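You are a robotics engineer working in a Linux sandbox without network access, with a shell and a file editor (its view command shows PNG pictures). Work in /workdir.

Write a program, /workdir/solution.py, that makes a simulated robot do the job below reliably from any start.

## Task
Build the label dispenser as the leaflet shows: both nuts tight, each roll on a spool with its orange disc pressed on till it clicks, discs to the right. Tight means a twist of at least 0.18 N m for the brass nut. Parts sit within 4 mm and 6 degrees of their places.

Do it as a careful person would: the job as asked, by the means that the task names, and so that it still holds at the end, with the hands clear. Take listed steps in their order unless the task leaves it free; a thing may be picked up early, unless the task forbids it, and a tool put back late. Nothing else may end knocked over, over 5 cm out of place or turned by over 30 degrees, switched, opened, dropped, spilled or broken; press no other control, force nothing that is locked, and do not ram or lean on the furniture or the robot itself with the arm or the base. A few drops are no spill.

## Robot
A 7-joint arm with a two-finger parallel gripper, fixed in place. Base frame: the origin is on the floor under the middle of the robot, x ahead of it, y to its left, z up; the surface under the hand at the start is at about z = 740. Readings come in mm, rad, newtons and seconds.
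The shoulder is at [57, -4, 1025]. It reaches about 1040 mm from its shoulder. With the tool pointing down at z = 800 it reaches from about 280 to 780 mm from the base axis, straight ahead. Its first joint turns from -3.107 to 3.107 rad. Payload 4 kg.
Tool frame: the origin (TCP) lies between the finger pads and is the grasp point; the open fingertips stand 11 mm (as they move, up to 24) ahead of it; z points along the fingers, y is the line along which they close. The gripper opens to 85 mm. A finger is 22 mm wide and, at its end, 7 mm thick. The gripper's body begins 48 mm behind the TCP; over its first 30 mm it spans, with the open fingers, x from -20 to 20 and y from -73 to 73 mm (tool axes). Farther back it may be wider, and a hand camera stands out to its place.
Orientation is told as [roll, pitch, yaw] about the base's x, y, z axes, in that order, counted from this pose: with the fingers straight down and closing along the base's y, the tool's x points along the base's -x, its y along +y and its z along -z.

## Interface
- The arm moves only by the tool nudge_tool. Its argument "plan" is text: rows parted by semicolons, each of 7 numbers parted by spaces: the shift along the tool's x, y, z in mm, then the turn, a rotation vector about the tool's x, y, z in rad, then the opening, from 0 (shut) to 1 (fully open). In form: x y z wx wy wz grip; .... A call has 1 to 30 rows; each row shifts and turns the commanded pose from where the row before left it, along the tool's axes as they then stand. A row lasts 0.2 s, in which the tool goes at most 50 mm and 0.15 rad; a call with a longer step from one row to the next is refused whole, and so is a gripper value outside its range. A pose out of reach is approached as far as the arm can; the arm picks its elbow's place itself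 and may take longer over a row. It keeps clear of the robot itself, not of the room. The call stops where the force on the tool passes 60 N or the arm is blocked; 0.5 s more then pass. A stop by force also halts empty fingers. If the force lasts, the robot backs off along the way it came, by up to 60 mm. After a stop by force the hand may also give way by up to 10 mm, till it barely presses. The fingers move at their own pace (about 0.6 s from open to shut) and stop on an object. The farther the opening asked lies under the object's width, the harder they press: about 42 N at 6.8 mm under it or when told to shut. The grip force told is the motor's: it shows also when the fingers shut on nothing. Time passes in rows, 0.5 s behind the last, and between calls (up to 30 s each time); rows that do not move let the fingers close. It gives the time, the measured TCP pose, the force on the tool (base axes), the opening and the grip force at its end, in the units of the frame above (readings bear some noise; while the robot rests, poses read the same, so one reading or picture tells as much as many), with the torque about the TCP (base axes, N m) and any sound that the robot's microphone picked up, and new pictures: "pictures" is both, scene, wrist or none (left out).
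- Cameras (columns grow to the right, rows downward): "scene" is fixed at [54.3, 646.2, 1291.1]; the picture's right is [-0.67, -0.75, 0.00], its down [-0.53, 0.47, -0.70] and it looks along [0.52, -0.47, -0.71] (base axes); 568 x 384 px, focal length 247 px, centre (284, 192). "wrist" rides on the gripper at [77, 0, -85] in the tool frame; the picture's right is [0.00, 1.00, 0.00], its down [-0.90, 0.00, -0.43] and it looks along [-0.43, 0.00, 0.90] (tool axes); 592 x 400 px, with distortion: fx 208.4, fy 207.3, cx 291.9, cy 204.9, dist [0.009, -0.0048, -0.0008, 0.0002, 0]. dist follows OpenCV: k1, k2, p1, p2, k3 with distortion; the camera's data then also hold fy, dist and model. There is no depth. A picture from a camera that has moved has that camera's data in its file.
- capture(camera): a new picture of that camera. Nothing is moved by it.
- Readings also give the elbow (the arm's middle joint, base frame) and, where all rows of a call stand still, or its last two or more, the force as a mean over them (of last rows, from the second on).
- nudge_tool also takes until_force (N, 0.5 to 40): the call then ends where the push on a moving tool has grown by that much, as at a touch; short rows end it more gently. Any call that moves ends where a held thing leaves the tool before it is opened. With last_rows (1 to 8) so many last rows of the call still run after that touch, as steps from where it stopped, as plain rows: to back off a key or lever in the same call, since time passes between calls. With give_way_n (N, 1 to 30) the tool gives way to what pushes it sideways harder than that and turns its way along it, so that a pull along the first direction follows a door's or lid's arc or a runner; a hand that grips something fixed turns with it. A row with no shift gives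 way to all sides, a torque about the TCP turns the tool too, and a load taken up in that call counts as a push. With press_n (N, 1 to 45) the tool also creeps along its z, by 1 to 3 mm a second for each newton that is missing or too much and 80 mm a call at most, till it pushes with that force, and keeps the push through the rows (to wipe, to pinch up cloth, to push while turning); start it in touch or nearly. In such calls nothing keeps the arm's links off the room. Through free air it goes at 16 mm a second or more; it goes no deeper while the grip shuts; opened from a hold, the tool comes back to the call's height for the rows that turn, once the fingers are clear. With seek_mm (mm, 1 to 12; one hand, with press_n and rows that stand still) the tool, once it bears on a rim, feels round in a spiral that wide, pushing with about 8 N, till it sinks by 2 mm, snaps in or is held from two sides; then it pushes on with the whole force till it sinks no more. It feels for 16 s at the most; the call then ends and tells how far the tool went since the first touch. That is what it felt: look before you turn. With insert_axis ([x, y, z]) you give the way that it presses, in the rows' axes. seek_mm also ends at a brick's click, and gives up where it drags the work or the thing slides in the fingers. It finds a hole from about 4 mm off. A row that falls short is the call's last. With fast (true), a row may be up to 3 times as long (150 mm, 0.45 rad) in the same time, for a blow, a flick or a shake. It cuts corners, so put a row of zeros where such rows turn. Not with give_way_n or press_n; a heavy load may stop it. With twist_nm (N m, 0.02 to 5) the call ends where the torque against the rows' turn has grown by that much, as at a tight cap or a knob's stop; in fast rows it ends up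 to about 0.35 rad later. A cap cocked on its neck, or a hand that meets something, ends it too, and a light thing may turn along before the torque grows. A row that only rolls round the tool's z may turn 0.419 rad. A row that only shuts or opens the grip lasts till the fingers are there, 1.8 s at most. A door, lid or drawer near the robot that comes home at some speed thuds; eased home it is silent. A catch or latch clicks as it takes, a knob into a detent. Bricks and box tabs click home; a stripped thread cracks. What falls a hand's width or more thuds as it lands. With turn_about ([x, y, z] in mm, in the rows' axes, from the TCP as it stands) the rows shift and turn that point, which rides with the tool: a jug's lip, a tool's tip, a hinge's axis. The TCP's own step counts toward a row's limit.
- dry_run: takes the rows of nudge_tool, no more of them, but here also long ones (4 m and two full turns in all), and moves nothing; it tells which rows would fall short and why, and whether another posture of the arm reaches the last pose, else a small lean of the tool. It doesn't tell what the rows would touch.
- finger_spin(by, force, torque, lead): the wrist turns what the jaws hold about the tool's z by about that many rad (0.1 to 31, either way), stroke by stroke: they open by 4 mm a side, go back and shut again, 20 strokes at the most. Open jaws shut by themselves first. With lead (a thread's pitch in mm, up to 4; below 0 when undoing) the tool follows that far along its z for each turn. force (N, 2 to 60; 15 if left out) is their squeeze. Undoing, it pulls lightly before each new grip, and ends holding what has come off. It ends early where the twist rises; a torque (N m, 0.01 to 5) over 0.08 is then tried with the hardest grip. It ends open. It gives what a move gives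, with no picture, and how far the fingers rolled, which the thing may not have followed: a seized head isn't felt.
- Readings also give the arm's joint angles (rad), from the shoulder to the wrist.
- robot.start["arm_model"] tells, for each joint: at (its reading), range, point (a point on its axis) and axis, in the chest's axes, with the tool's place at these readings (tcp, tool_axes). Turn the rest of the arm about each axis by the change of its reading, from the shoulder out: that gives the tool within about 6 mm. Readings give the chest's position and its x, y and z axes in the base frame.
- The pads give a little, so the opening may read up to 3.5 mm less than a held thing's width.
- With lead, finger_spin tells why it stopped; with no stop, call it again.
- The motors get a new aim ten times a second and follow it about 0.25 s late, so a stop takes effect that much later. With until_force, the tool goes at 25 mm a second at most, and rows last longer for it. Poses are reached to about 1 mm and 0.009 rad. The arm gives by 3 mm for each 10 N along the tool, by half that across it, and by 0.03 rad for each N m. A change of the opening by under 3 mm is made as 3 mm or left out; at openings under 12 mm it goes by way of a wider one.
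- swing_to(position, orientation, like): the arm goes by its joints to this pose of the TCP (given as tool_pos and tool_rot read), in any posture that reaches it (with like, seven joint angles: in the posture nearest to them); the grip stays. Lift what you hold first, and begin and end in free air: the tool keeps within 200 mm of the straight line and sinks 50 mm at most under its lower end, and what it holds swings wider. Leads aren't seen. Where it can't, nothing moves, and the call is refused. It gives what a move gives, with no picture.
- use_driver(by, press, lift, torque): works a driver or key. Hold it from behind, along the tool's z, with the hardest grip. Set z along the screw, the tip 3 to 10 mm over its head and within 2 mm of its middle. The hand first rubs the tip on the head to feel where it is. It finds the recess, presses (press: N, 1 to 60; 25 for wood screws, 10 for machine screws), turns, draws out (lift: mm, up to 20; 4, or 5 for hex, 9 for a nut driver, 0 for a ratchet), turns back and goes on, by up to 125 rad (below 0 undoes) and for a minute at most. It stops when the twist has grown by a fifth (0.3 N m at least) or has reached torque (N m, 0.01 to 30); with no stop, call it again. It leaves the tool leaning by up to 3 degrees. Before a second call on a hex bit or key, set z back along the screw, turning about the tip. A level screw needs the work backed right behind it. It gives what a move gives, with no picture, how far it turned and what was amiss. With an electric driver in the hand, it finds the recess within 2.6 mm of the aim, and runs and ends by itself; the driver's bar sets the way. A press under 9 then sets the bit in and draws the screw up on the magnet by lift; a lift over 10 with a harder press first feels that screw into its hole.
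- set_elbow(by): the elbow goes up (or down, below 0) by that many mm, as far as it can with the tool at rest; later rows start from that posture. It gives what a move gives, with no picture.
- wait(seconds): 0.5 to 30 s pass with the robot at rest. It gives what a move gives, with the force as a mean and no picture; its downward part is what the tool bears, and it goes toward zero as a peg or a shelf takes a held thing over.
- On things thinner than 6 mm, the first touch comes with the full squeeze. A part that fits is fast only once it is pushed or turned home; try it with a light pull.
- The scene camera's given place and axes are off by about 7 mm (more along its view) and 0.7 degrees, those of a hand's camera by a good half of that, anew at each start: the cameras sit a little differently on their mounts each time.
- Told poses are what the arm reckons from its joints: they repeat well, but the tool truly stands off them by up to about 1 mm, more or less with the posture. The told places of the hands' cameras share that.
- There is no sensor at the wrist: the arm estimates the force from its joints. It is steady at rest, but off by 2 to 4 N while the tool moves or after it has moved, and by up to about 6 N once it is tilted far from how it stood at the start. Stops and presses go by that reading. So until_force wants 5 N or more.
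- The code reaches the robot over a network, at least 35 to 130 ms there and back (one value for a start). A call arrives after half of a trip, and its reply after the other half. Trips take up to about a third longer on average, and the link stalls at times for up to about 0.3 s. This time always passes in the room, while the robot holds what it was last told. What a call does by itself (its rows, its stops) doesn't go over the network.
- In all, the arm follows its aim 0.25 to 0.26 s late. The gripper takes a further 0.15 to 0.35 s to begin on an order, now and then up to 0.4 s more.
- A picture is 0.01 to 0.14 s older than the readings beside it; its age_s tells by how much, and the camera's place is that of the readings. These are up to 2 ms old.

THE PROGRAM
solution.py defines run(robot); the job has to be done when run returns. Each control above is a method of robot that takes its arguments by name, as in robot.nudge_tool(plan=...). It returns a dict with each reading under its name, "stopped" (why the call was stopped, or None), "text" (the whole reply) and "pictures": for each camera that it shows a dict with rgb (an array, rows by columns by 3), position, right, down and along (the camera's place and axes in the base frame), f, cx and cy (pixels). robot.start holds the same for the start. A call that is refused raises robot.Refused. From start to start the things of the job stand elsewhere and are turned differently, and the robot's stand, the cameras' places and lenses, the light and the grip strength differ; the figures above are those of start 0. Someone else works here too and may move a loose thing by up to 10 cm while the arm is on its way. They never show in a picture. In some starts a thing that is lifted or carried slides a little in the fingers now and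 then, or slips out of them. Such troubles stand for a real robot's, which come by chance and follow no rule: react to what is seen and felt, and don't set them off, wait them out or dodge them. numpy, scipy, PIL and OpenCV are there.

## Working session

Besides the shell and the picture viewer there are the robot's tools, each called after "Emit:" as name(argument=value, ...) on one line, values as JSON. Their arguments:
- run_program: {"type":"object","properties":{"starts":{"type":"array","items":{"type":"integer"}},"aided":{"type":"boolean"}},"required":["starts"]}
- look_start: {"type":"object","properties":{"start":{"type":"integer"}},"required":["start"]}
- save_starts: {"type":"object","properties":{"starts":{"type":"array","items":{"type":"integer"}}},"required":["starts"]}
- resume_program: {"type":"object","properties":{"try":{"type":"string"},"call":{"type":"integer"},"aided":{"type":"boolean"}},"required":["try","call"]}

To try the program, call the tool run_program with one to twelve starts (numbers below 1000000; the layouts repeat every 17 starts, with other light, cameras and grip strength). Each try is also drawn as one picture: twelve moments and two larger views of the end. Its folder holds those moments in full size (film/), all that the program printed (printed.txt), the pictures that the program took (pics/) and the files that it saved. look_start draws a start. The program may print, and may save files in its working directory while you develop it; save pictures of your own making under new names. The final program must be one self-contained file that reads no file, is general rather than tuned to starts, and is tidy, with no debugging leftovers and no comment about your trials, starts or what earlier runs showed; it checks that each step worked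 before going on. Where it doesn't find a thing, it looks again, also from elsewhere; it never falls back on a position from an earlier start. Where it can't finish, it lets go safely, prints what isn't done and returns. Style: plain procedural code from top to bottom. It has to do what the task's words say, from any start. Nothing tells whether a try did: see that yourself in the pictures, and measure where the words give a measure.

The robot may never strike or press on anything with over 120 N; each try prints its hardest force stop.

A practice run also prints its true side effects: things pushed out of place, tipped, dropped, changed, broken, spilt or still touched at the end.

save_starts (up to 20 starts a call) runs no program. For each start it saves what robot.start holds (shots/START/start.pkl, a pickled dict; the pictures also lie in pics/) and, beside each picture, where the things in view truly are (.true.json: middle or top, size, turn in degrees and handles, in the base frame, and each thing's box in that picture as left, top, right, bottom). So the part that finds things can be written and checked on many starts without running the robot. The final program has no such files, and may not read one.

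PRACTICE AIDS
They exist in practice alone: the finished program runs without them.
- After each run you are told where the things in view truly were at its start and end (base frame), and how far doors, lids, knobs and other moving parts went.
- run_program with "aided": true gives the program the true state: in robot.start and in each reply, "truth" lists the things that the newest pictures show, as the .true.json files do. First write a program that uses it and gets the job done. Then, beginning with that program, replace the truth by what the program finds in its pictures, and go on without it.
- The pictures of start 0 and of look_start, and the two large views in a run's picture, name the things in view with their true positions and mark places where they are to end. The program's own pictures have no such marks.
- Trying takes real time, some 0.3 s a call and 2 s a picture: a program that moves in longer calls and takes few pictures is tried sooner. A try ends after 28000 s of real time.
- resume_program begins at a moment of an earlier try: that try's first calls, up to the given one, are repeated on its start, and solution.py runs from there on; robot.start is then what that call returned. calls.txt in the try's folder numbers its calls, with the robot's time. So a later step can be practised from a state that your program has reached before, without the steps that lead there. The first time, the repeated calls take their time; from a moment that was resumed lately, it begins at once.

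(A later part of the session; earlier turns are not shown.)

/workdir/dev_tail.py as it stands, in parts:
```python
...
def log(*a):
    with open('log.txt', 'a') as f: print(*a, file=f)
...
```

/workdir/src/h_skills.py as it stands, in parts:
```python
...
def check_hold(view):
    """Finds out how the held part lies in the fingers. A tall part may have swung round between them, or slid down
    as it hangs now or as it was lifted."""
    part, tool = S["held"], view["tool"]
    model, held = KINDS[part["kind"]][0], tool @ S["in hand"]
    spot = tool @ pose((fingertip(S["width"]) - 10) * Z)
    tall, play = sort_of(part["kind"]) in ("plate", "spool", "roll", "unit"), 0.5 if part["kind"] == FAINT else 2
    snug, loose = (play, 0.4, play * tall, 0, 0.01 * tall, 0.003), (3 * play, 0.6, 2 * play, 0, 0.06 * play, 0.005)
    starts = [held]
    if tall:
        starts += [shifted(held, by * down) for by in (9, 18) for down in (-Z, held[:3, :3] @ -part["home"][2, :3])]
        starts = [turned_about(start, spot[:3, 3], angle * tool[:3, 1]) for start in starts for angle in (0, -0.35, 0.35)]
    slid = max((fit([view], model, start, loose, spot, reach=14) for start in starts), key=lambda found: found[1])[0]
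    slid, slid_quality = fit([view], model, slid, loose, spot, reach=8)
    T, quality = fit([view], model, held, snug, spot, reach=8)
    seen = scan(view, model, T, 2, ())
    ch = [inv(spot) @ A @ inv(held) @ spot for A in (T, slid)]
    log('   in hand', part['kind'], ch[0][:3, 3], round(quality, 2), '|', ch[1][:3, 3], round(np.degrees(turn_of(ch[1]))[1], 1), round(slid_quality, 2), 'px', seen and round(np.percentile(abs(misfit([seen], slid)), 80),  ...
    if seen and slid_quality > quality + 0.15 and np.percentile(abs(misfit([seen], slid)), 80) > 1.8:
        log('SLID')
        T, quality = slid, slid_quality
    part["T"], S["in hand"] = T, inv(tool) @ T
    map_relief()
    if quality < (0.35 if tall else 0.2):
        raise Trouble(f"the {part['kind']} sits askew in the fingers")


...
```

```bash
cd /workdir; sed -i 's/slid_quality > quality + 0.15 and/slid_quality > 1.25 * quality and/' src/h_skills.py; ./mk.sh; cat > sm.sh <<'E'
#!/bin/bash
# sm.sh run: unusual events per start
for f in /workdir/runs/$(printf %03d $1)_*/log.txt; do grep -v '^#' $f | awk -v f=$(basename $(dirname $f)) 'BEGIN{printf "%s:", f} /^take /{k=$2 ($3~/^\[/?"":" "$3)} /^SLID/{printf " SLID(%s)", k} /^pushed/&&$2>2.5&&k!="bar"{printf " pushed(%s %s)", k, $2} /^sought/{printf " sought(%s %s)", k, $2} /^located|^UNSEEN/{printf " %s(%s %s %s %s)", $1, $2, $3, $4, $NF} /^TROUBLE|^STOPPED/{printf " [%s]", $0} /^holding/{printf " h%s", $2} /^press 40/{printf " p40"} END{print ""}'; done
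E
chmod +x sm.sh; ./sm.sh 21 | cut -c1-420
```

```text
1846 solution.py
021_start35: [TROUBLE the plate slipped out of the fingers] located(plate 0.74 [548.91 loose) located(plate 0.76 [509.47 loose) sought(bar 0.48) h0.25 h0.25 h0.33 h0.35 h0.32 h0.28 located(steel rod 0.53 loose) pushed(red unit 40.29) sought(red unit 38.39) pushed(red unit 39.75) sought(red unit 38.25) pushed(red unit 39.57) sought(red unit 38.77) [TROUBLE the red unit does not go in] located(red unit 0.58 loose) SLID
021_start37: h0.45 h0.51 h0.48 h0.44 h0.46 h0.41 SLID(disc) [TROUBLE the disc has been moved] located(disc 0.8 [218.13 loose) SLID(disc) pushed(disc 18.58) sought(disc -2.42) SLID(disc) pushed(disc 18.19) sought(disc 11.69) located(red unit 0.3 on)
021_start38: [TROUBLE the nut slipped out of the fingers] located(nut 0.6 [239.84 loose) located(nut 0.66 [261.87 loose) h0.3 h0.26 h0.37 h0.33 h0.37 h0.34
021_start39: located(nut 0.8 [457.24 on) h0.28 h0.3 h0.33 h0.35 h0.27 h0.27 located(steel rod 0.39 on) SLID(disc) pushed(disc 12.44) sought(disc -1.06) p40
021_start40: h0.27 h0.26 h0.25 h0.21 h0.29 h0.31 located(steel rod 0.53 loose) SLID(disc) pushed(disc 17.34) sought(disc -2.26) SLID(disc) pushed(disc 18.91) sought(disc -3.29) SLID(disc) pushed(disc 8.96)
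021_start41: h0.3 h0.33 h0.26 h0.32 h0.31 h0.32 SLID(disc) SLID(disc) pushed(disc 16.94) sought(disc -3.66)
021_start42: [TROUBLE the nut has been moved] located(nut 0.7 [151.86 loose) h0.34 h0.25 h0.32 h0.31 h0.34 h0.28 located(red unit 0.3 on)
021_start43: SLID(plate) SLID(plate) h0.39 h0.29 h0.42 h0.37 h0.4 h0.32 located(steel rod 0.36 loose) [TROUBLE the steel rod is not where it was] located(steel rod 0.33 loose) located(steel rod 0.3 loose) pushed(steel rod 6.3) SLID(disc) located(steel rod 0.38 on)
021_start45: h0.2 h0.32 h0.31 h0.45 h0.34 h0.33 SLID(disc) pushed(disc 7.31) located(disc 0.75 [687.17 loose) [TROUBLE the disc is not in its place] [STOPPED the yellow roll is nowhere to be seen]
021_start46: pushed(plate 5.05) sought(plate -0.25) located(plate 0.62 [189.14 loose) [TROUBLE the plate is not where it was] located(spool 0.55 [634.1 loose) located(plate 0.59 [189.07 loose) [TROUBLE the nut has been moved] located(nut 0.7 [-22.26 loose) h0.29 h0.23 h0.37 h0.25 h0.31 h0.38 located(steel rod 0.48 loose) SLID(disc) SLID(disc) pushed(disc 20.33) sought(disc -2.07) SLID(disc) pushed(disc 6.91)
021_start47: [TROUBLE the nut slipped out of the fingers] located(nut 0.67 [231.78 loose) h0.22 h0.23 h0.23 h0.45 h0.24 h0.27 located(steel rod 0.42 loose) SLID(disc) pushed(disc 18.04) sought(disc 9.44)
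021_start48: [TROUBLE the plate slipped out of the fingers] located(plate 0.68 [375.04 loose) [TROUBLE the plate slipped out of the fingers] located(plate 0.73 [284.76 loose) located(plate 0.69 [231.34 loose) located(nut 0.81 [569.03 on) h0.44 h0.47 h0.56 h0.48 h0.58 h0.56 SLID(disc) [TROUBLE the disc has been moved] located(disc 0.88 [120.5 loose)
```

Emit:
run_program(starts=[43,45,51,70,61,49,50,60,52,55,58,63], aided=true)

```text
start 43: the program ran to its end; ended at 1171 s after 629 calls; force stops 0; side effects: none; picture: runs/022_start43/film.png
truly, at the start (base frame, mm): dispenser base middle [520.0, 49.0, 763.0], turned -92.0 degrees; side plate middle [534.0, 400.0, 769.0], turned -90.0 degrees; side plate middle [673.0, 337.0, 769.0], turned -96.0 degrees; side plate middle [538.0, 287.0, 769.0], turned -92.0 degrees; side plate middle [566.0, 241.0, 769.0], turned -94.0 degrees; locking bar middle [658.0, -20.0, 746.0], turned 89.0 degrees; steel rod middle [373.0, 117.0, 757.0], turned 4.0 degrees; rubber rod middle [329.0, 114.0, 757.0], turned 4.0 degrees; spool middle [390.0, -162.0, 780.0], turned -88.0 degrees; red label roll middle [525.0, -252.0, 760.0], turned -29.0 degrees; spool middle [480.0, -159.0, 780.0], turned -88.0 degrees; yellow label roll middle [689.0, -272.0, 760.0], turned 96.0 degrees; spool middle [570.0, -157.0, 780.0], turned -88.0 degrees; blue label roll middle [428.0, -251.0, 760.0], turned -20.0 degrees; brass nut middle [304.0, 403.0, 747.0], turned -58.0 degrees; brass nut middle [266.0, 174.0, 747.0], turned -73.0 degrees
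truly, at the end (base frame, mm): dispenser base middle [520.0, 49.0, 763.0], turned -92.0 degrees; side plate middle [523.0, 153.0, 777.0], turned -92.0 degrees; side plate middle [520.0, 84.0, 777.0], turned -92.0 degrees; side plate middle [518.0, 15.0, 777.0], turned -92.0 degrees; side plate middle [515.0, -54.0, 777.0], turned -92.0 degrees; locking bar middle [583.0, 46.0, 768.0], turned -92.0 degrees; steel rod middle [458.0, 52.0, 775.0], turned -2.0 degrees; rubber rod middle [484.0, 52.0, 775.0], turned 178.0 degrees; spool middle [527.0, 117.0, 794.0], turned 178.0 degrees; red label roll middle [527.0, 116.0, 793.0], turned 177.0 degrees; spool middle [524.0, 48.0, 794.0], turned 178.0 degrees; yellow label roll middle [524.0, 48.0, 793.0], turned -2.0 degrees; spool middle [521.0, -20.0, 794.0], turned 178.0 degrees; blue label roll middle [522.0, -20.0, 793.0], turned -2.0 degrees; brass nut middle [578.0, -91.0, 781.0], turned -168.0 degrees; brass nut middle [589.0, 183.0, 781.0], turned -91.0 degrees
The dispenser is built.

start 45: the program ran to its end; ended at 1428 s after 728 calls; force stops 0; side effects: none; picture: runs/022_start45/film.png
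truly, at the start (base frame, mm): dispenser base middle [562.0, 438.0, 763.0], turned -43.0 degrees; side plate middle [350.0, 694.0, 769.0], turned -37.0 degrees; side plate middle [383.0, 653.0, 769.0], turned -46.0 degrees; side plate middle [377.0, 585.0, 769.0], turned -50.0 degrees; side plate middle [429.0, 575.0, 769.0], turned -43.0 degrees; locking bar middle [474.0, 317.0, 746.0], turned -43.0 degrees; steel rod middle [423.0, 281.0, 757.0], turned 37.0 degrees; rubber rod middle [388.0, 254.0, 757.0], turned 37.0 degrees; spool middle [623.0, 169.0, 780.0], turned -43.0 degrees; red label roll middle [784.0, 129.0, 760.0], turned 25.0 degrees; spool middle [685.0, 234.0, 780.0], turned -43.0 degrees; yellow label roll middle [817.0, 223.0, 760.0], turned -145.0 degrees; spool middle [747.0, 299.0, 780.0], turned -43.0 degrees; blue label roll middle [752.0, 31.0, 760.0], turned 130.0 degrees; brass nut middle [154.0, 488.0, 747.0], turned 89.0 degrees; brass nut middle [256.0, 378.0, 747.0], turned 22.0 degrees
truly, at the end (base frame, mm): dispenser base middle [563.0, 439.0, 763.0], turned -43.0 degrees; side plate middle [487.0, 510.0, 777.0], turned -43.0 degrees; side plate middle [537.0, 462.0, 777.0], turned -43.0 degrees; side plate middle [588.0, 416.0, 777.0], turned -43.0 degrees; side plate middle [639.0, 369.0, 777.0], turned -43.0 degrees; locking bar middle [606.0, 485.0, 768.0], turned -43.0 degrees; steel rod middle [521.0, 394.0, 775.0], turned 47.0 degrees; rubber rod middle [538.0, 414.0, 775.0], turned 47.0 degrees; spool middle [517.0, 489.0, 794.0], turned 46.0 degrees; red label roll middle [517.0, 489.0, 793.0], turned 46.0 degrees; spool middle [567.0, 442.0, 794.0], turned -133.0 degrees; yellow label roll middle [567.0, 442.0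, 793.0], turned -133.0 degrees; spool middle [618.0, 396.0, 794.0], turned -133.0 degrees; blue label roll middle [618.0, 396.0, 793.0], turned 47.0 degrees; brass nut middle [706.0, 392.0, 781.0], turned -34.0 degrees; brass nut middle [506.0, 579.0, 781.0], turned 47.0 degrees
Trying again: the plate slipped out of the fingers.
Trying again: the yellow roll slipped out of the fingers.
The dispenser is built.

start 51: the program ran to its end; ended at 1404 s after 728 calls; force stops 0; side effects: none; picture: runs/022_start51/film.png
truly, at the start (base frame, mm): dispenser base middle [469.0, 405.0, 763.0], turned -45.0 degrees; side plate middle [187.0, 609.0, 769.0], turned -41.0 degrees; side plate middle [239.0, 585.0, 769.0], turned -57.0 degrees; side plate middle [288.0, 559.0, 769.0], turned -45.0 degrees; side plate middle [312.0, 528.0, 769.0], turned -52.0 degrees; locking bar middle [371.0, 298.0, 746.0], turned -36.0 degrees; steel rod middle [339.0, 210.0, 757.0], turned 41.0 degrees; rubber rod middle [306.0, 181.0, 757.0], turned 41.0 degrees; spool middle [510.0, 150.0, 780.0], turned -48.0 degrees; red label roll middle [649.0, 35.0, 760.0], turned 129.0 degrees; spool middle [576.0, 210.0, 780.0], turned -48.0 degrees; yellow label roll middle [709.0, 153.0, 760.0], turned 80.0 degrees; spool middle [643.0, 270.0, 780.0], turned -48.0 degrees; blue label roll middle [540.0, 46.0, 760.0], turned 162.0 degrees; brass nut middle [38.0, 452.0, 747.0], turned 39.0 degrees; brass nut middle [204.0, 301.0, 747.0], turned -89.0 degrees
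truly, at the end (base frame, mm): dispenser base middle [469.0, 404.0, 763.0], turned -45.0 degrees; side plate middle [397.0, 478.0, 777.0], turned -45.0 degrees; side plate middle [445.0, 429.0, 777.0], turned -45.0 degrees; side plate middle [494.0, 380.0, 777.0], turned -45.0 degrees; side plate middle [542.0, 330.0, 777.0], turned -46.0 degrees; locking bar middle [515.0, 449.0, 768.0], turned 135.0 degrees; steel rod middle [426.0, 361.0, 775.0], turned 45.0 degrees; rubber rod middle [445.0, 379.0, 775.0], turned 44.0 degrees; spool middle [425.0, 455.0, 794.0], turned -135.0 degrees; red label roll middle [426.0, 455.0, 793.0], turned 45.0 degrees; spool middle [474.0, 407.0, 794.0], turned -135.0 degrees; yellow label roll middle [474.0, 406.0, 793.0], turned 45.0 degrees; spool middle [521.0, 358.0, 794.0], turned -136.0 degrees; blue label roll middle [522.0, 358.0, 793.0], turned -59.0 degrees; brass nut middle [611.0, 351.0, 781.0], turned -7.0 degrees; brass nut middle [419.0, 547.0, 781.0], turned -61.0 degrees
Trying again: the plate slipped out of the fingers.
The dispenser is built.

start 70: the program ran to its end; ended at 1501 s after 760 calls; force stops 0; side effects: none; picture: runs/022_start70/film.png
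truly, at the start (base frame, mm): dispenser base middle [570.0, 412.0, 763.0], turned -45.0 degrees; side plate middle [328.0, 686.0, 769.0], turned -35.0 degrees; side plate middle [349.0, 628.0, 769.0], turned -40.0 degrees; side plate middle [406.0, 601.0, 769.0], turned -42.0 degrees; side plate middle [442.0, 586.0, 769.0], turned -45.0 degrees; locking bar middle [473.0, 309.0, 746.0], turned -39.0 degrees; steel rod middle [395.0, 281.0, 757.0], turned 47.0 degrees; rubber rod middle [365.0, 248.0, 757.0], turned 47.0 degrees; spool middle [608.0, 160.0, 780.0], turned -45.0 degrees; red label roll middle [811.0, 95.0, 760.0], turned -53.0 degrees; spool middle [672.0, 223.0, 780.0], turned -45.0 degrees; yellow label roll middle [869.0, 269.0, 760.0], turned -58.0 degrees; spool middle [735.0, 287.0, 780.0], turned -45.0 degrees; blue label roll middle [685.0, -13.0, 760.0], turned -104.0 degrees; brass nut middle [198.0, 489.0, 747.0], turned -18.0 degrees; brass nut middle [204.0, 391.0, 747.0], turned 147.0 degrees
truly, at the end (base frame, mm): dispenser base middle [570.0, 413.0, 763.0], turned -45.0 degrees; side plate middle [498.0, 487.0, 777.0], turned -45.0 degrees; side plate middle [546.0, 438.0, 777.0], turned -45.0 degrees; side plate middle [595.0, 389.0, 777.0], turned -45.0 degrees; side plate middle [642.0, 339.0, 777.0], turned -45.0 degrees; locking bar middle [616.0, 457.0, 768.0], turned -46.0 degrees; steel rod middle [527.0, 370.0, 775.0], turned 44.0 degrees; rubber rod middle [546.0, 388.0, 775.0], turned 45.0 degrees; spool middle [527.0, 466.0, 794.0], turned -135.0 degrees; red label roll middle [528.0, 465.0, 793.0], turned -136.0 degrees; spool middle [575.0, 416.0, 794.0], turned -135.0 degrees; yellow label roll middle [576.0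, 415.0, 793.0], turned -135.0 degrees; spool middle [623.0, 366.0, 794.0], turned -136.0 degrees; blue label roll middle [624.0, 366.0, 793.0], turned -136.0 degrees; brass nut middle [520.0, 555.0, 781.0], turned -95.0 degrees; brass nut middle [712.0, 360.0, 781.0], turned 27.0 degrees
Trying again: the plate slipped out of the fingers.
Trying again: the plate slipped out of the fingers.
The dispenser is built.

start 61: the program ran to its end; ended at 1272 s after 677 calls; force stops 0; side effects: none; picture: runs/022_start61/film.png
truly, at the start (base frame, mm): dispenser base middle [483.0, 493.0, 763.0], turned -51.0 degrees; side plate middle [307.0, 780.0, 769.0], turned -39.0 degrees; side plate middle [288.0, 704.0, 769.0], turned -46.0 degrees; side plate middle [297.0, 639.0, 769.0], turned -48.0 degrees; side plate middle [353.0, 639.0, 769.0], turned -47.0 degrees; locking bar middle [366.0, 378.0, 746.0], turned -43.0 degrees; steel rod middle [361.0, 314.0, 757.0], turned 42.0 degrees; rubber rod middle [329.0, 285.0, 757.0], turned 42.0 degrees; spool middle [537.0, 231.0, 780.0], turned -45.0 degrees; red label roll middle [711.0, 146.0, 760.0], turned -173.0 degrees; spool middle [724.0, 267.0, 773.0], turned -13.0 degrees; yellow label roll middle [805.0, 365.0, 760.0], turned -30.0 degrees; spool middle [700.0, 399.0, 774.0], turned -93.0 degrees; blue label roll middle [622.0, 85.0, 760.0], turned -93.0 degrees; brass nut middle [102.0, 591.0, 747.0], turned 159.0 degrees; brass nut middle [122.0, 508.0, 747.0], turned 146.0 degrees
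truly, at the end (base frame, mm): dispenser base middle [483.0, 493.0, 763.0], turned -51.0 degrees; side plate middle [417.0, 573.0, 777.0], turned -51.0 degrees; side plate middle [461.0, 519.0, 777.0], turned -51.0 degrees; side plate middle [505.0, 465.0, 777.0], turned -51.0 degrees; side plate middle [548.0, 412.0, 777.0], turned -51.0 degrees; locking bar middle [532.0, 534.0, 768.0], turned -51.0 degrees; steel rod middle [435.0, 454.0, 775.0], turned 39.0 degrees; rubber rod middle [455.0, 470.0, 775.0], turned 39.0 degrees; spool middle [444.0, 549.0, 794.0], turned -141.0 degrees; red label roll middle [445.0, 548.0, 793.0], turned 39.0 degrees; spool middle [488.0, 495.0, 794.0], turned -141.0 degrees; yellow label roll middle [489.0, 494.0, 793.0], turned -141.0 degrees; spool middle [531.0, 442.0, 794.0], turned -141.0 degrees; blue label roll middle [532.0, 441.0, 793.0], turned -141.0 degrees; brass nut middle [619.0, 427.0, 781.0], turned 31.0 degrees; brass nut middle [446.0, 639.0, 781.0], turned 94.0 degrees
The dispenser is built.

start 49: the program ran to its end; ended at 1213 s after 638 calls; force stops 0; side effects: none; picture: runs/022_start49/film.png
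truly, at the start (base frame, mm): dispenser base middle [507.0, 422.0, 763.0], turned -45.0 degrees; side plate middle [229.0, 654.0, 769.0], turned -46.0 degrees; side plate middle [301.0, 645.0, 769.0], turned -48.0 degrees; side plate middle [298.0, 573.0, 769.0], turned -40.0 degrees; side plate middle [356.0, 567.0, 769.0], turned -45.0 degrees; locking bar middle [409.0, 328.0, 746.0], turned -43.0 degrees; steel rod middle [328.0, 310.0, 757.0], turned 38.0 degrees; rubber rod middle [294.0, 283.0, 757.0], turned 38.0 degrees; spool middle [537.0, 160.0, 780.0], turned -45.0 degrees; red label roll middle [614.0, 61.0, 760.0], turned -39.0 degrees; spool middle [601.0, 223.0, 780.0], turned -45.0 degrees; yellow label roll middle [760.0, 202.0, 760.0], turned 144.0 degrees; spool middle [780.0, 376.0, 773.0], turned -42.0 degrees; blue label roll middle [678.0, 143.0, 760.0], turned -46.0 degrees; brass nut middle [98.0, 495.0, 747.0], turned -142.0 degrees; brass nut middle [152.0, 389.0, 747.0], turned 145.0 degrees
truly, at the end (base frame, mm): dispenser base middle [508.0, 421.0, 763.0], turned -45.0 degrees; side plate middle [435.0, 494.0, 777.0], turned -45.0 degrees; side plate middle [484.0, 446.0, 777.0], turned -44.0 degrees; side plate middle [533.0, 397.0, 777.0], turned -45.0 degrees; side plate middle [582.0, 349.0, 777.0], turned -45.0 degrees; locking bar middle [554.0, 467.0, 768.0], turned 135.0 degrees; steel rod middle [466.0, 377.0, 775.0], turned 45.0 degrees; rubber rod middle [485.0, 396.0, 775.0], turned 45.0 degrees; spool middle [463.0, 472.0, 794.0], turned 45.0 degrees; red label roll middle [464.0, 472.0, 793.0], turned 45.0 degrees; spool middle [513.0, 424.0, 794.0], turned -135.0 degrees; yellow label roll middle [514.0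, 424.0, 793.0], turned 45.0 degrees; spool middle [563.0, 376.0, 794.0], turned -135.0 degrees; blue label roll middle [563.0, 375.0, 793.0], turned 45.0 degrees; brass nut middle [650.0, 371.0, 781.0], turned 85.0 degrees; brass nut middle [455.0, 563.0, 781.0], turned -169.0 degrees
The dispenser is built.

start 50: the program ran to its end; ended at 1222 s after 659 calls; force stops 0; side effects: none; picture: runs/022_start50/film.png
truly, at the start (base frame, mm): dispenser base middle [413.0, 426.0, 763.0], turned -45.0 degrees; side plate middle [210.0, 695.0, 769.0], turned -48.0 degrees; side plate middle [236.0, 661.0, 769.0], turned -45.0 degrees; side plate middle [253.0, 613.0, 769.0], turned -40.0 degrees; side plate middle [266.0, 556.0, 769.0], turned -36.0 degrees; locking bar middle [299.0, 332.0, 746.0], turned 132.0 degrees; steel rod middle [238.0, 310.0, 757.0], turned 43.0 degrees; rubber rod middle [206.0, 279.0, 757.0], turned 43.0 degrees; spool middle [493.0, 188.0, 780.0], turned -52.0 degrees; red label roll middle [615.0, 80.0, 760.0], turned -130.0 degrees; spool middle [564.0, 243.0, 780.0], turned -52.0 degrees; yellow label roll middle [692.0, 232.0, 760.0], turned 78.0 degrees; spool middle [636.0, 298.0, 780.0], turned -52.0 degrees; blue label roll middle [520.0, -12.0, 760.0], turned 142.0 degrees; brass nut middle [6.0, 502.0, 747.0], turned 94.0 degrees; brass nut middle [71.0, 435.0, 747.0], turned 153.0 degrees
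truly, at the end (base frame, mm): dispenser base middle [413.0, 427.0, 763.0], turned -44.0 degrees; side plate middle [339.0, 499.0, 777.0], turned -44.0 degrees; side plate middle [389.0, 451.0, 777.0], turned -44.0 degrees; side plate middle [438.0, 403.0, 777.0], turned -44.0 degrees; side plate middle [487.0, 355.0, 777.0], turned -44.0 degrees; locking bar middle [459.0, 473.0, 768.0], turned 136.0 degrees; steel rod middle [370.0, 383.0, 775.0], turned 46.0 degrees; rubber rod middle [390.0, 402.0, 775.0], turned 46.0 degrees; spool middle [367.0, 477.0, 794.0], turned 46.0 degrees; red label roll middle [368.0, 477.0, 793.0], turned -134.0 degrees; spool middle [417.0, 430.0, 794.0], turned -134.0 degrees; yellow label roll middle [418.0, 429.0, 793.0], turned 46.0 degrees; spool middle [466.0, 382.0, 794.0], turned -134.0 degrees; blue label roll middle [467.0, 381.0, 793.0], turned 46.0 degrees; brass nut middle [556.0, 376.0, 781.0], turned -44.0 degrees; brass nut middle [360.0, 568.0, 781.0], turned 161.0 degrees
The dispenser is built.

start 60: the program ran to its end; ended at 1218 s after 658 calls; force stops 0; side effects: none; picture: runs/022_start60/film.png
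truly, at the start (base frame, mm): dispenser base middle [520.0, 49.0, 763.0], turned -92.0 degrees; side plate middle [534.0, 400.0, 769.0], turned -90.0 degrees; side plate middle [673.0, 337.0, 769.0], turned -96.0 degrees; side plate middle [538.0, 287.0, 769.0], turned -92.0 degrees; side plate middle [566.0, 241.0, 769.0], turned -94.0 degrees; locking bar middle [658.0, -20.0, 746.0], turned 89.0 degrees; steel rod middle [373.0, 117.0, 757.0], turned 4.0 degrees; rubber rod middle [329.0, 114.0, 757.0], turned 4.0 degrees; spool middle [390.0, -162.0, 780.0], turned -88.0 degrees; red label roll middle [525.0, -252.0, 760.0], turned -29.0 degrees; spool middle [480.0, -159.0, 780.0], turned -88.0 degrees; yellow label roll middle [689.0, -272.0, 760.0], turned 96.0 degrees; spool middle [570.0, -157.0, 780.0], turned -88.0 degrees; blue label roll middle [428.0, -251.0, 760.0], turned -20.0 degrees; brass nut middle [304.0, 403.0, 747.0], turned -58.0 degrees; brass nut middle [266.0, 174.0, 747.0], turned -73.0 degrees
truly, at the end (base frame, mm): dispenser base middle [520.0, 49.0, 763.0], turned -93.0 degrees; side plate middle [525.0, 153.0, 777.0], turned -93.0 degrees; side plate middle [522.0, 84.0, 777.0], turned -93.0 degrees; side plate middle [519.0, 15.0, 777.0], turned -93.0 degrees; side plate middle [516.0, -54.0, 777.0], turned -92.0 degrees; locking bar middle [585.0, 46.0, 768.0], turned -93.0 degrees; steel rod middle [460.0, 51.0, 775.0], turned -3.0 degrees; rubber rod middle [486.0, 51.0, 775.0], turned 177.0 degrees; red label roll middle [529.0, 119.0, 793.0], turned 177.0 degrees; spool middle [526.0, 48.0, 794.0], turned 177.0 degrees; yellow label roll middle [526.0, 47.0, 793.0], turned -2.0 degrees; spool middle [523.0, -21.0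, 794.0], turned 178.0 degrees; blue label roll middle [523.0, -22.0, 793.0], turned 178.0 degrees; brass nut middle [578.0, -91.0, 781.0], turned -173.0 degrees; brass nut middle [590.0, 183.0, 781.0], turned -99.0 degrees; clip disc middle [522.0, -39.0, 794.0], turned -2.0 degrees
The dispenser is built.

start 52: the program ran to its end; ended at 1403 s after 731 calls; force stops 0; side effects: none; picture: runs/022_start52/film.png
truly, at the start (base frame, mm): dispenser base middle [517.0, 366.0, 763.0], turned -46.0 degrees; side plate middle [317.0, 651.0, 769.0], turned -45.0 degrees; side plate middle [327.0, 613.0, 769.0], turned -46.0 degrees; side plate middle [385.0, 601.0, 769.0], turned -49.0 degrees; side plate middle [432.0, 557.0, 769.0], turned -46.0 degrees; locking bar middle [424.0, 290.0, 746.0], turned -44.0 degrees; steel rod middle [379.0, 256.0, 757.0], turned 53.0 degrees; rubber rod middle [353.0, 221.0, 757.0], turned 53.0 degrees; spool middle [577.0, 125.0, 780.0], turned -48.0 degrees; red label roll middle [739.0, 89.0, 760.0], turned -30.0 degrees; spool middle [644.0, 186.0, 780.0], turned -48.0 degrees; yellow label roll middle [851.0, 211.0, 760.0], turned 51.0 degrees; spool middle [710.0, 247.0, 780.0], turned -48.0 degrees; blue label roll middle [668.0, 8.0, 760.0], turned 160.0 degrees; brass nut middle [114.0, 479.0, 747.0], turned 139.0 degrees; brass nut middle [205.0, 343.0, 747.0], turned -55.0 degrees
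truly, at the end (base frame, mm): dispenser base middle [517.0, 365.0, 763.0], turned -46.0 degrees; side plate middle [446.0, 441.0, 777.0], turned -46.0 degrees; side plate middle [494.0, 390.0, 777.0], turned -46.0 degrees; side plate middle [541.0, 340.0, 777.0], turned -46.0 degrees; side plate middle [589.0, 291.0, 777.0], turned -46.0 degrees; locking bar middle [565.0, 410.0, 768.0], turned -46.0 degrees; steel rod middle [474.0, 323.0, 775.0], turned 44.0 degrees; rubber rod middle [493.0, 340.0, 775.0], turned 44.0 degrees; spool middle [475.0, 418.0, 794.0], turned -136.0 degrees; red label roll middle [475.0, 417.0, 793.0], turned -137.0 degrees; spool middle [522.0, 368.0, 794.0], turned -136.0 degrees; yellow label roll middle [523.0, 367.0, 793.0], turned 44.0 degrees; spool middle [570.0, 319.0, 794.0], turned -136.0 degrees; blue label roll middle [571.0, 318.0, 793.0], turned 44.0 degrees; brass nut middle [658.0, 311.0, 781.0], turned 148.0 degrees; brass nut middle [469.0, 509.0, 781.0], turned -63.0 degrees
Trying again: the bar is not in its place.
Trying again: the disc slipped out of the fingers.
The dispenser is built.

start 55: the program ran to its end; ended at 1606 s after 833 calls; force stops 0; side effects: none; picture: runs/022_start55/film.png
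truly, at the start (base frame, mm): dispenser base middle [473.0, 342.0, 763.0], turned -44.0 degrees; side plate middle [262.0, 626.0, 769.0], turned -47.0 degrees; side plate middle [285.0, 573.0, 769.0], turned -62.0 degrees; side plate middle [348.0, 561.0, 769.0], turned -45.0 degrees; side plate middle [352.0, 502.0, 769.0], turned -57.0 degrees; locking bar middle [366.0, 241.0, 746.0], turned -47.0 degrees; steel rod middle [331.0, 203.0, 757.0], turned 41.0 degrees; rubber rod middle [298.0, 174.0, 757.0], turned 41.0 degrees; spool middle [559.0, 67.0, 774.0], turned 39.0 degrees; red label roll middle [722.0, 18.0, 760.0], turned 155.0 degrees; spool middle [625.0, 131.0, 773.0], turned -67.0 degrees; yellow label roll middle [789.0, 193.0, 760.0], turned -159.0 degrees; spool middle [652.0, 236.0, 780.0], turned -44.0 degrees; blue label roll middle [602.0, -41.0, 760.0], turned -137.0 degrees; brass nut middle [95.0, 402.0, 747.0], turned 95.0 degrees; brass nut middle [170.0, 326.0, 747.0], turned -134.0 degrees
truly, at the end (base frame, mm): dispenser base middle [473.0, 342.0, 763.0], turned -44.0 degrees; side plate middle [399.0, 414.0, 777.0], turned -44.0 degrees; side plate middle [448.0, 366.0, 777.0], turned -45.0 degrees; side plate middle [498.0, 318.0, 777.0], turned -45.0 degrees; side plate middle [547.0, 270.0, 777.0], turned -44.0 degrees; locking bar middle [519.0, 388.0, 768.0], turned 136.0 degrees; steel rod middle [430.0, 299.0, 775.0], turned 46.0 degrees; rubber rod middle [448.0, 317.0, 775.0], turned 46.0 degrees; spool middle [427.0, 393.0, 794.0], turned 45.0 degrees; red label roll middle [428.0, 392.0, 793.0], turned 46.0 degrees; spool middle [478.0, 345.0, 794.0], turned -134.0 degrees; yellow label roll middle [478.0,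 344.0, 793.0], turned 46.0 degrees; spool middle [527.0, 297.0, 794.0], turned -135.0 degrees; blue label roll middle [527.0, 296.0, 793.0], turned 45.0 degrees; brass nut middle [616.0, 291.0, 781.0], turned 82.0 degrees; brass nut middle [420.0, 484.0, 781.0], turned 152.0 degrees
Trying again: the plate slipped out of the fingers.
Trying again: the nut slipped out of the fingers.
Trying again: the nut slipped out of the fingers.
The dispenser is built.

start 58: the program ran to its end; ended at 1358 s after 736 calls; force stops 0; side effects: none; picture: runs/022_start58/film.png
truly, at the start (base frame, mm): dispenser base middle [550.0, 0.0, 763.0], turned -88.0 degrees; side plate middle [524.0, 338.0, 769.0], turned -89.0 degrees; side plate middle [524.0, 292.0, 769.0], turned -99.0 degrees; side plate middle [529.0, 250.0, 769.0], turned -90.0 degrees; side plate middle [537.0, 200.0, 769.0], turned -83.0 degrees; locking bar middle [403.0, 10.0, 746.0], turned -91.0 degrees; steel rod middle [330.0, 26.0, 757.0], turned -6.0 degrees; rubber rod middle [287.0, 31.0, 757.0], turned -6.0 degrees; spool middle [437.0, -214.0, 780.0], turned -87.0 degrees; red label roll middle [448.0, -327.0, 760.0], turned 163.0 degrees; spool middle [527.0, -210.0, 780.0], turned -87.0 degrees; yellow label roll middle [721.0, -183.0, 760.0], turned -94.0 degrees; spool middle [596.0, -322.0, 773.0], turned 168.0 degrees; blue label roll middle [325.0, -360.0, 760.0], turned 103.0 degrees; brass nut middle [319.0, 294.0, 747.0], turned 121.0 degrees; brass nut middle [282.0, 234.0, 747.0], turned 131.0 degrees
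truly, at the end (base frame, mm): dispenser base middle [550.0, 0.0, 763.0], turned -88.0 degrees; side plate middle [547.0, 103.0, 777.0], turned -88.0 degrees; side plate middle [549.0, 34.0, 777.0], turned -88.0 degrees; side plate middle [552.0, -35.0, 777.0], turned -88.0 degrees; side plate middle [554.0, -103.0, 777.0], turned -88.0 degrees; locking bar middle [614.0, 3.0, 768.0], turned 92.0 degrees; steel rod middle [489.0, -3.0, 775.0], turned 2.0 degrees; rubber rod middle [515.0, -1.0, 775.0], turned 2.0 degrees; spool middle [553.0, 67.0, 794.0], turned -178.0 degrees; red label roll middle [553.0, 67.0, 793.0], turned -178.0 degrees; spool middle [555.0, -1.0, 794.0], turned -178.0 degrees; yellow label roll middle [555.0, -2.0, 793.0], turned -178.0 degrees; spool middle [557.0, -70.0, 794.0], turned 2.0 degrees; blue label roll middle [557.0, -71.0, 793.0], turned 2.0 degrees; brass nut middle [610.0, 139.0, 781.0], turned -124.0 degrees; brass nut middle [618.0, -135.0, 781.0], turned 103.0 degrees
Trying again: the spool is not between the fingers.
The dispenser is built.

start 63: the program ran to its end; ended at 1224 s after 675 calls; force stops 0; side effects: none; picture: runs/022_start63/film.png
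truly, at the start (base frame, mm): dispenser base middle [372.0, 505.0, 763.0], turned -45.0 degrees; side plate middle [189.0, 828.0, 769.0], turned -51.0 degrees; side plate middle [174.0, 748.0, 769.0], turned -43.0 degrees; side plate middle [225.0, 712.0, 769.0], turned -52.0 degrees; side plate middle [250.0, 663.0, 769.0], turned -56.0 degrees; locking bar middle [263.0, 442.0, 746.0], turned -45.0 degrees; steel rod middle [218.0, 401.0, 757.0], turned 44.0 degrees; rubber rod middle [186.0, 371.0, 757.0], turned 44.0 degrees; spool middle [468.0, 204.0, 773.0], turned 173.0 degrees; red label roll middle [598.0, 261.0, 760.0], turned -57.0 degrees; spool middle [516.0, 348.0, 780.0], turned -50.0 degrees; yellow label roll middle [742.0, 362.0, 760.0], turned 23.0 degrees; spool middle [634.0, 425.0, 775.0], turned -54.0 degrees; blue label roll middle [566.0, 169.0, 760.0], turned -82.0 degrees; brass nut middle [37.0, 545.0, 747.0], turned -39.0 degrees; brass nut middle [75.0, 489.0, 747.0], turned 76.0 degrees
truly, at the end (base frame, mm): dispenser base middle [372.0, 504.0, 763.0], turned -45.0 degrees; side plate middle [299.0, 577.0, 777.0], turned -45.0 degrees; side plate middle [348.0, 528.0, 777.0], turned -45.0 degrees; side plate middle [397.0, 479.0, 777.0], turned -45.0 degrees; side plate middle [445.0, 431.0, 777.0], turned -45.0 degrees; locking bar middle [418.0, 548.0, 768.0], turned -45.0 degrees; steel rod middle [329.0, 461.0, 775.0], turned 45.0 degrees; rubber rod middle [347.0, 479.0, 775.0], turned 45.0 degrees; spool middle [327.0, 555.0, 794.0], turned -135.0 degrees; red label roll middle [328.0, 554.0, 793.0], turned -135.0 degrees; spool middle [376.0, 506.0, 794.0], turned -135.0 degrees; yellow label roll middle [376.0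, 506.0, 793.0], turned -135.0 degrees; spool middle [425.0, 457.0, 794.0], turned -135.0 degrees; blue label roll middle [425.0, 457.0, 793.0], turned -135.0 degrees; brass nut middle [514.0, 452.0, 781.0], turned -61.0 degrees; brass nut middle [321.0, 646.0, 781.0], turned 46.0 degrees
The dispenser is built.
```

```bash
cd /workdir && ./sm.sh 22 | cut -c1-220 | head -150
```

```text
022_start43: h0.39 h0.36 h0.44 h0.46 h0.43 h0.5 located(disc 0.75 [ on)
022_start45: pushed(plate 4.59) sought(plate -0.01) [TROUBLE the plate slipped out of the fingers] located(plate 0.68 [537.23 loose) h0.3 h0.37 h0.44 h0.39 h0.36 h0.25 located(disc 0.89 [623.38 on) [TROUBLE the yellow ro
022_start49: h0.38 h0.32 h0.32 h0.32 h0.31 h0.39 located(disc 0.84 [602.13 on)
022_start50: h0.3 h0.54 h0.4 h0.39 h0.2 h0.27 located(disc 0.79 [491.25 on) located(disc 0.78 [563.48 on) located(disc 0.78 [633.64 on) p40
022_start51: [TROUBLE the plate slipped out of the fingers] located(plate 0.69 [273.52 loose) located(plate 0.62 [300.74 loose) located(plate 0.77 [484.52 loose) located(plate 0.69 [271.28 loose) h0.42 h0.27 h0.33 h0.39 
022_start52: pushed(plate 4.46) sought(plate -0.74) pushed(plate 4.02) sought(plate -1.08) pushed(plate 6.41) sought(plate -0.49) located(bar 0.87 [563.81 loose) [TROUBLE the bar is not in its place] located(bar 0.85 [56
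022_start55: [TROUBLE the plate slipped out of the fingers] located(spool 0.63 [624.55 loose) located(plate 0.72 [352.64 loose) pushed(plate 3.21) sought(plate -0.19) [TROUBLE the nut slipped out of the fingers] located(
022_start58: h0.28 h0.47 h0.3 h0.12 h0.28 h0.42 h0.4 h0.19 [TROUBLE the spool is not between the fingers] located(spool 0.65 [ loose) located(disc 0.84 [ on) located(disc 0.79 [ on) SLID(disc)
022_start60: pushed(plate 5.08) sought(plate 0.38) sought(nut -1.7) h0.25 h0.37 h0.07 h0.27 h0.2 h0.19 h0.3 located(disc 0.81 [ on)
022_start61: pushed(plate 6.42) sought(plate -0.48) pushed(plate 6.18) sought(plate -0.42) pushed(plate 5.27) sought(plate -0.63) h0.31 h0.35 h0.4 h0.33 h0.48 h0.28 SLID(spool) located(disc 0.87 [538.35 on) SLID(disc) SL
022_start63: h0.16 h0.27 h0.26 h0.3 h0.21 h0.34 h0.33 SLID(spool) p40
022_start70: [TROUBLE the plate slipped out of the fingers] located(plate 0.67 [441.83 loose) pushed(plate 6.32) sought(plate -0.68) [TROUBLE the plate slipped out of the fingers] located(plate 0.75 [486.26 loose) locate
```

```bash
cd /workdir && wc -l src/* && cat mk.sh dev_tail.py && cat src/a_head.py src/b_shapes.py
```

```text
   63 src/a_head.py
  144 src/b_shapes.py
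  167 src/c_vision.py
  116 src/d_search.py
  242 src/e_motion.py
  217 src/f_find.py
  233 src/g_grips.py
  495 src/h_skills.py
   89 src/y_start.py
   31 src/z_run.py
 1797 total
#!/bin/bash
# mk.sh [main-file]: development build
cd /workdir; cat src/[a-y]_*.py ${1:-src/z_run.py} dev_tail.py > solution.py; python -m py_compile solution.py && wc -l solution.py


# ---------------------------------------------------------------- development only
import pickle as _pickle, time as _time
np.set_printoptions(suppress=True, precision=2, linewidth=200)
_shots = []
_STD = ['stopped', 'text', 'clock', 'tool_pos', 'tool_rot', 'force', 'wrist_torque', 'gripper_width', 'grasp_force', 'joint angles', 'elbow', 'chest position', 'chest axes', 'pictures', 'truth', 'mean force', "joints allow a turn about the tool's z of"]
def log(*a):
    with open('log.txt', 'a') as f: print(*a, file=f)
def xyz(T): return np.r_[T[:3, 3], np.degrees(heading(T[:3, 0]))]
class _Spy:
    def __init__(self, robot): self.r = robot; _pickle.dump(robot.start, open('start.pkl', 'wb')); self.start = robot.start; self.Refused = robot.Refused; self.n = 0; self.k = -1
    def __getattr__(self, name):
        def call(**kw):
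            import traceback
            where = '>'.join(f.name for f in traceback.extract_stack()[:-1] if f.name in globals() and f.name not in ('run', '_run', 'nudge', 'call'))
            self.n += 1
            try: r = getattr(self.r, name)(**kw)
            except Exception as e:
                log('#%d' % self.n, where, name, 'REFUSED', e); raise
            extra = [l for l in r['text'].split('\n') if l.split(':')[0] not in _STD and 'pics/' not in l and l.strip()]
            if name == 'capture':
                _shots.append(dict(name=where, n=self.n, pic=r['pictures'][kw['camera']], width=S.get('width') if kw['camera'] == 'wrist' else None, truth=r.get('truth'), state=_state()))
                with open('shots.pkl', 'ab') as f: _pickle.dump(_shots.pop(), f)
                self.k += 1; S['truth'] = r.get('truth')
                log('#%d' % self.n, where, 'PIC', self.k)
            else:
                opts = {k: v for k, v in kw.items() if k != 'plan'}
                rows = kw['plan'].count(';') + 1 if 'plan' in kw else name
                log('#%d' % self.n, where, rows, opts or '', 't%.0f' % r.get('clock', 0), r.get('tool_pos'), 'F', r.get('force'), 'M', r.get('wrist_torque'), 'w', r.get('gripper_width'), r.get('grasp_force'), 'q', np.round(r.get('joint angles', 0), 1), r['stopped'] or '' if not extra else '', ' | '.join(extra))
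            return r
        return call
def _state():
    import copy
    return copy.deepcopy({k: v for k, v in S.items() if k not in ('robot', 'reply', 'views', 'truth', 'relief', 'close relief', 'table', 'ground', 'load')})
_run = run
def run(robot):
    t = _time.time()
    _run(_Spy(robot))
    log('real', round(_time.time() - t), 'cpu', round(_time.process_time()))
def keep(name):
    _pickle.dump(_state(), open(name + '.pkl', 'wb')); log('KEPT', name, 'after call', S['robot'].n)
def restore(robot, path):
    S.update(_pickle.load(open(path, 'rb'))); S['robot'] = robot
    note(robot.start if 'tool_pos' in robot.start else robot.wait(seconds=0.5))
def tr(name):
    name = {'unit': 'roll'}.get(sort_of(name), sort_of(name))
    t = S.get('truth') or []
    if t: log('TRUTH', [(*[int(c) for c in x['centre']], int(x['yaw']), x['tilt']) for x in t if name in x['name']])
"""Builds the label dispenser: plates, locking bar, nuts, rods, then three loaded spools.

Lengths are in mm, angles in rad, poses are 4 x 4 matrices in the robot's base frame.
Parts are found by laying their known outlines over the hand camera's pictures.
"""
import itertools

import cv2
import numpy as np
from scipy.spatial.transform import Rotation

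X, Y, Z = np.eye(3)
TABLE = 740.0
S = {}          # what is known during a run: the robot, its readings, the parts' poses


# ---------------------------------------------------------------- poses

def pose(place=(0, 0, 0), turn=(0, 0, 0)):
    T = np.eye(4)
    T[:3, :3] = cv2.Rodrigues(np.array(turn, float))[0]
    T[:3, 3] = place
    return T


def inv(T):
    return np.linalg.inv(T)


def apply(T, points):
    return np.asarray(points, float) @ T[:3, :3].T + T[:3, 3]


def turn_of(T):
    return Rotation.from_matrix(T[:3, :3]).as_rotvec()


def shifted(T, by):
    return pose(by) @ T


def norm(v):
    return float(np.linalg.norm(v))


def level(angle):
    return np.array([np.cos(angle), np.sin(angle), 0.0])


def heading(v):
    return float(np.arctan2(v[1], v[0]))


def wrap(angle):
    return (angle + np.pi) % (2 * np.pi) - np.pi


def between(a, b):
    """The shortest turn that takes direction a to direction b."""
    axis = np.cross(a, b)
    return axis / max(norm(axis), 1e-9) * np.arctan2(norm(axis), a @ b)


# ---------------------------------------------------------------- the parts' shapes

def spaced(low, high, gap):
    n = max(1, round(abs(high - low) / gap))
    return low + (high - low) * (np.arange(n) + 0.5) / n


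def line(a, b, gap=6.0):
    """Points along an edge, each with the edge's direction."""
    a, b = np.array(a, float), np.array(b, float)
    along = (b - a) / norm(b - a)
    return np.array([(*(a + k * along), *along) for k in spaced(0, norm(b - a), gap)])


def ring(radius, z, x=0.0, y=0.0):
    a = np.linspace(0, 2 * np.pi, int(np.clip(radius * 2, 12, 44)), endpoint=False)
    c, s = np.cos(a), np.sin(a)
    return np.c_[x + radius * c, y + radius * s, z + 0 * a, -s, c, 0 * a]


def raster(profile):
    mask = np.zeros((1000, 1400), np.uint8)
    cv2.fillPoly(mask, [np.int32(np.round((np.array(profile) + (175, 125)) * 4))], 1)
    return cv2.erode(mask, np.ones((3, 3), np.uint8)) > 0


def sides(profile, gap):
    """Points round a profile, each with the outward direction."""
    return [(p[0], p[1], p[4], -p[3]) for a, b in zip(profile, profile[1:] + profile[:1])
            for p in line((*a, 0), (*b, 0), gap)]


def prism(profile, half, marks=(), gap=6.0):
    """A (y, z) profile drawn out along x from -half to half."""
    edges = list(marks)
    for a, b in zip(profile, profile[1:] + profile[:1]):
        edges += [line((x, *a), (x, *b), gap) for x in (-half, half)]
        edges.append(line((-half, *a), (half, *a), min(gap, half * 0.7)))
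    mask = raster(profile)
    skin = [(x, y, z, 0, ny, nz) for y, z, ny, nz in sides(profile, gap) for x in spaced(-half, half, gap)]
    rows, columns = np.nonzero(cv2.erode(np.uint8(mask), np.ones((15, 15), np.uint8))[::32, ::32])
    skin += [(side * half, 8 * c - 175, 8 * r - 125, side, 0, 0) for r, c in zip(rows, columns) for side in (-1, 1)]
    return dict(half=half, mask=mask, edges=np.vstack(edges), walls=[], skin=np.array(skin))


def block(length, width, height, marks=(), gap=8.0):
    y = width / 2
    return prism([(-y, 0), (y, 0), (y, height), (-y, height)], length / 2, marks, gap)


def turned(profile):
    """An (r, z) profile turned about z."""
    walls = [(a[0], a[1], b[1]) for a, b in zip(profile, profile[1:]) if a[0] == b[0] > 0]
    skin = [(*(r * level(a) + z * Z), *(nr * level(a) + nz * Z)) for r, z, nr, nz in sides(profile, 5.0) if r
            for a in spaced(0, 2 * np.pi, min(6 / r, 0.7))]
    return dict(half=None, mask=raster([(r or -2, z) for r, z in profile]), walls=walls, skin=np.array(skin),
                edges=np.vstack([ring(r, z) for r, z in profile if r]))


def notch(middle, half, floor, top):
    return [(middle + half + 2.5, top), (middle + half, top - 2.5), (middle + half, floor),
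            (middle - half, floor), (middle - half, top - 2.5), (middle - half - 2.5, top)]


def slot_rim(u):
    rim = [(u + x * 8.9, y * 76.9, 18) for x, y in ((-1, -1), (1, -1), (1, 1), (-1, 1))]
    return np.vstack([line(a, b, 8) for a, b in zip(rim, rim[1:] + rim[:1])])


# The base's frame: x to the right, y to the back (the studs' side), z up from the table.
SLOTS = (-103.5, -34.5, 34.5, 103.5)
STUD_X, STUD_Y = 137.0, 64.0
PIN_NOTCH, RUBBER_NOTCH, STEEL_NOTCH = 5.0, -35.5, -61.5
HOLES = (-90.0, 0.0, 90.0)
BAR_SEAT, NUT_SEAT, NUT_START, PITCH = 22.0, 34.0, 41.5, 1.25
SLOT_FLOOR, HOLE_FLOOR, ROLL_SEAT, DISC_SEAT = 8.0, 7.3, 12.0, 42.2
SHAPES = {
    "base": block(310, 170, 18),
    "slots": dict(block(8, 8, 8), edges=np.vstack([slot_rim(x) for x in SLOTS])),
    "stud": turned([(0, 18), (4, 18), (4, 44), (0, 45)]),
    "plate": prism([(-75, 0), (75, 0), (75, 14), (41, 14), (41, 37), (21, 58), *notch(PIN_NOTCH, 4.8, 42, 58),
                    (-9, 58), (-21.4, 45.5), (-21.4, 35.8), *notch(RUBBER_NOTCH, 5.6, 21.7, 35.8),
                    *notch(STEEL_NOTCH, 5.6, 21.7, 35.8), (-75, 35.8)], 7.0),
    "bar": block(303.4, 19.7, 11.7, [ring(5, 11.7, x) for x in (-STUD_X, STUD_X)]),
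    "nut": turned([(4, 0), (9, 0), (9, 4.2), (13.7, 4.2), (13.7, 14.8), (4, 14.8)]),
    "rod": turned([(0, -119), (7.8, -119), (7.8, -114), (5, -114), (5, 114), (7.8, 114), (7.8, 119), (0, 119)]),
    "rest": block(12, 70, 17, gap=5),
    "holder": block(242, 60, 15),
    "spool": turned([(0, 0), (4, 0), (4, 8), (29, 8), (29, 11.5), (12.2, 11.5), (12.2, 40.2), (4, 40.2), (4, 65), (0, 66)]),
    "roll": turned([(13.1, 0), (26, 0), (26, 40.1), (13.1, 40.1)]),
    "disc": turned([(4.3, 0), (12, 0), (12, 11.3), (28.8, 11.3), (27.7, 16.8), (4.3, 16.8)]),
}


def inside(name, points):
    """Which of the points, given in the shape's own frame, lie in its material."""
    shape = SHAPES[name]
    if shape["half"] is None:
        across, within = np.hypot(points[..., 0], points[..., 1]), True
    else:
        across, within = points[..., 1], abs(points[..., 0]) < shape["half"] - 0.25
    if name == "base":
        within &= (abs(points[..., :1] - SLOTS).min(-1) > 8) | (abs(across) > 76) | (points[..., 2] < SLOT_FLOOR)
    column = np.clip((across + 175) * 4 + 0.5, 0, 1399).astype(int)
    row = np.clip((points[..., 2] + 125) * 4 + 0.5, 0, 999).astype(int)
    return shape["mask"][row, column] & within


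def features(pieces, which):
    """The "edges" or the "skin" of the pieces, each a (shape, pose), as points with directions."""
    return np.vstack([np.c_[apply(T, SHAPES[name][which][:, :3]), SHAPES[name][which][:, 3:] @ T[:3, :3].T]
                      for name, T in pieces])


def hidden(points, eye, pieces):
    toward = (eye - points) / np.linalg.norm(eye - points, axis=1, keepdims=True)
    rays = points[:, None] + toward[:, None] * (0.8 + np.arange(30.0) ** 1.4)[:, None]
    return np.any([inside(name, apply(inv(T), rays)).any(1) for name, T in pieces], 0)


def outline(pieces, eye, others=()):
    """The edge points of the pieces that can be seen from eye past the others."""
    found = [features(pieces, "edges")]
    for name, T in pieces:
        local = apply(inv(T), eye)
        for radius, low, high in SHAPES[name]["walls"]:
            if norm(local[:2]) > 1.2 * radius:
                for side in (-1, 1):
                    rim = radius * level(heading(local) + side * np.arccos(radius / norm(local[:2])))
                    found.append(line(apply(T, rim + low * Z), apply(T, rim + high * Z), 3 + abs(high - low) / 60))
    found = np.vstack(found)
    toward = (eye - found[:, :3]) / np.linalg.norm(eye - found[:, :3], axis=1, keepdims=True)
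    found = found[abs((toward * found[:, 3:]).sum(1)) < 0.93]
    return found[~hidden(found[:, :3], eye, [*pieces, *others])]


def top_points(pieces):
    """Points spread over the faces of the pieces that are seen from above."""
    skin = features(pieces, "skin")
    tops = skin[skin[:, 5] > 0.68, :3]
    tops = tops[np.random.default_rng(0).permutation(len(tops))[:80]]
    return tops[~hidden(tops, tops[0] + 5000 * Z, pieces)]
```

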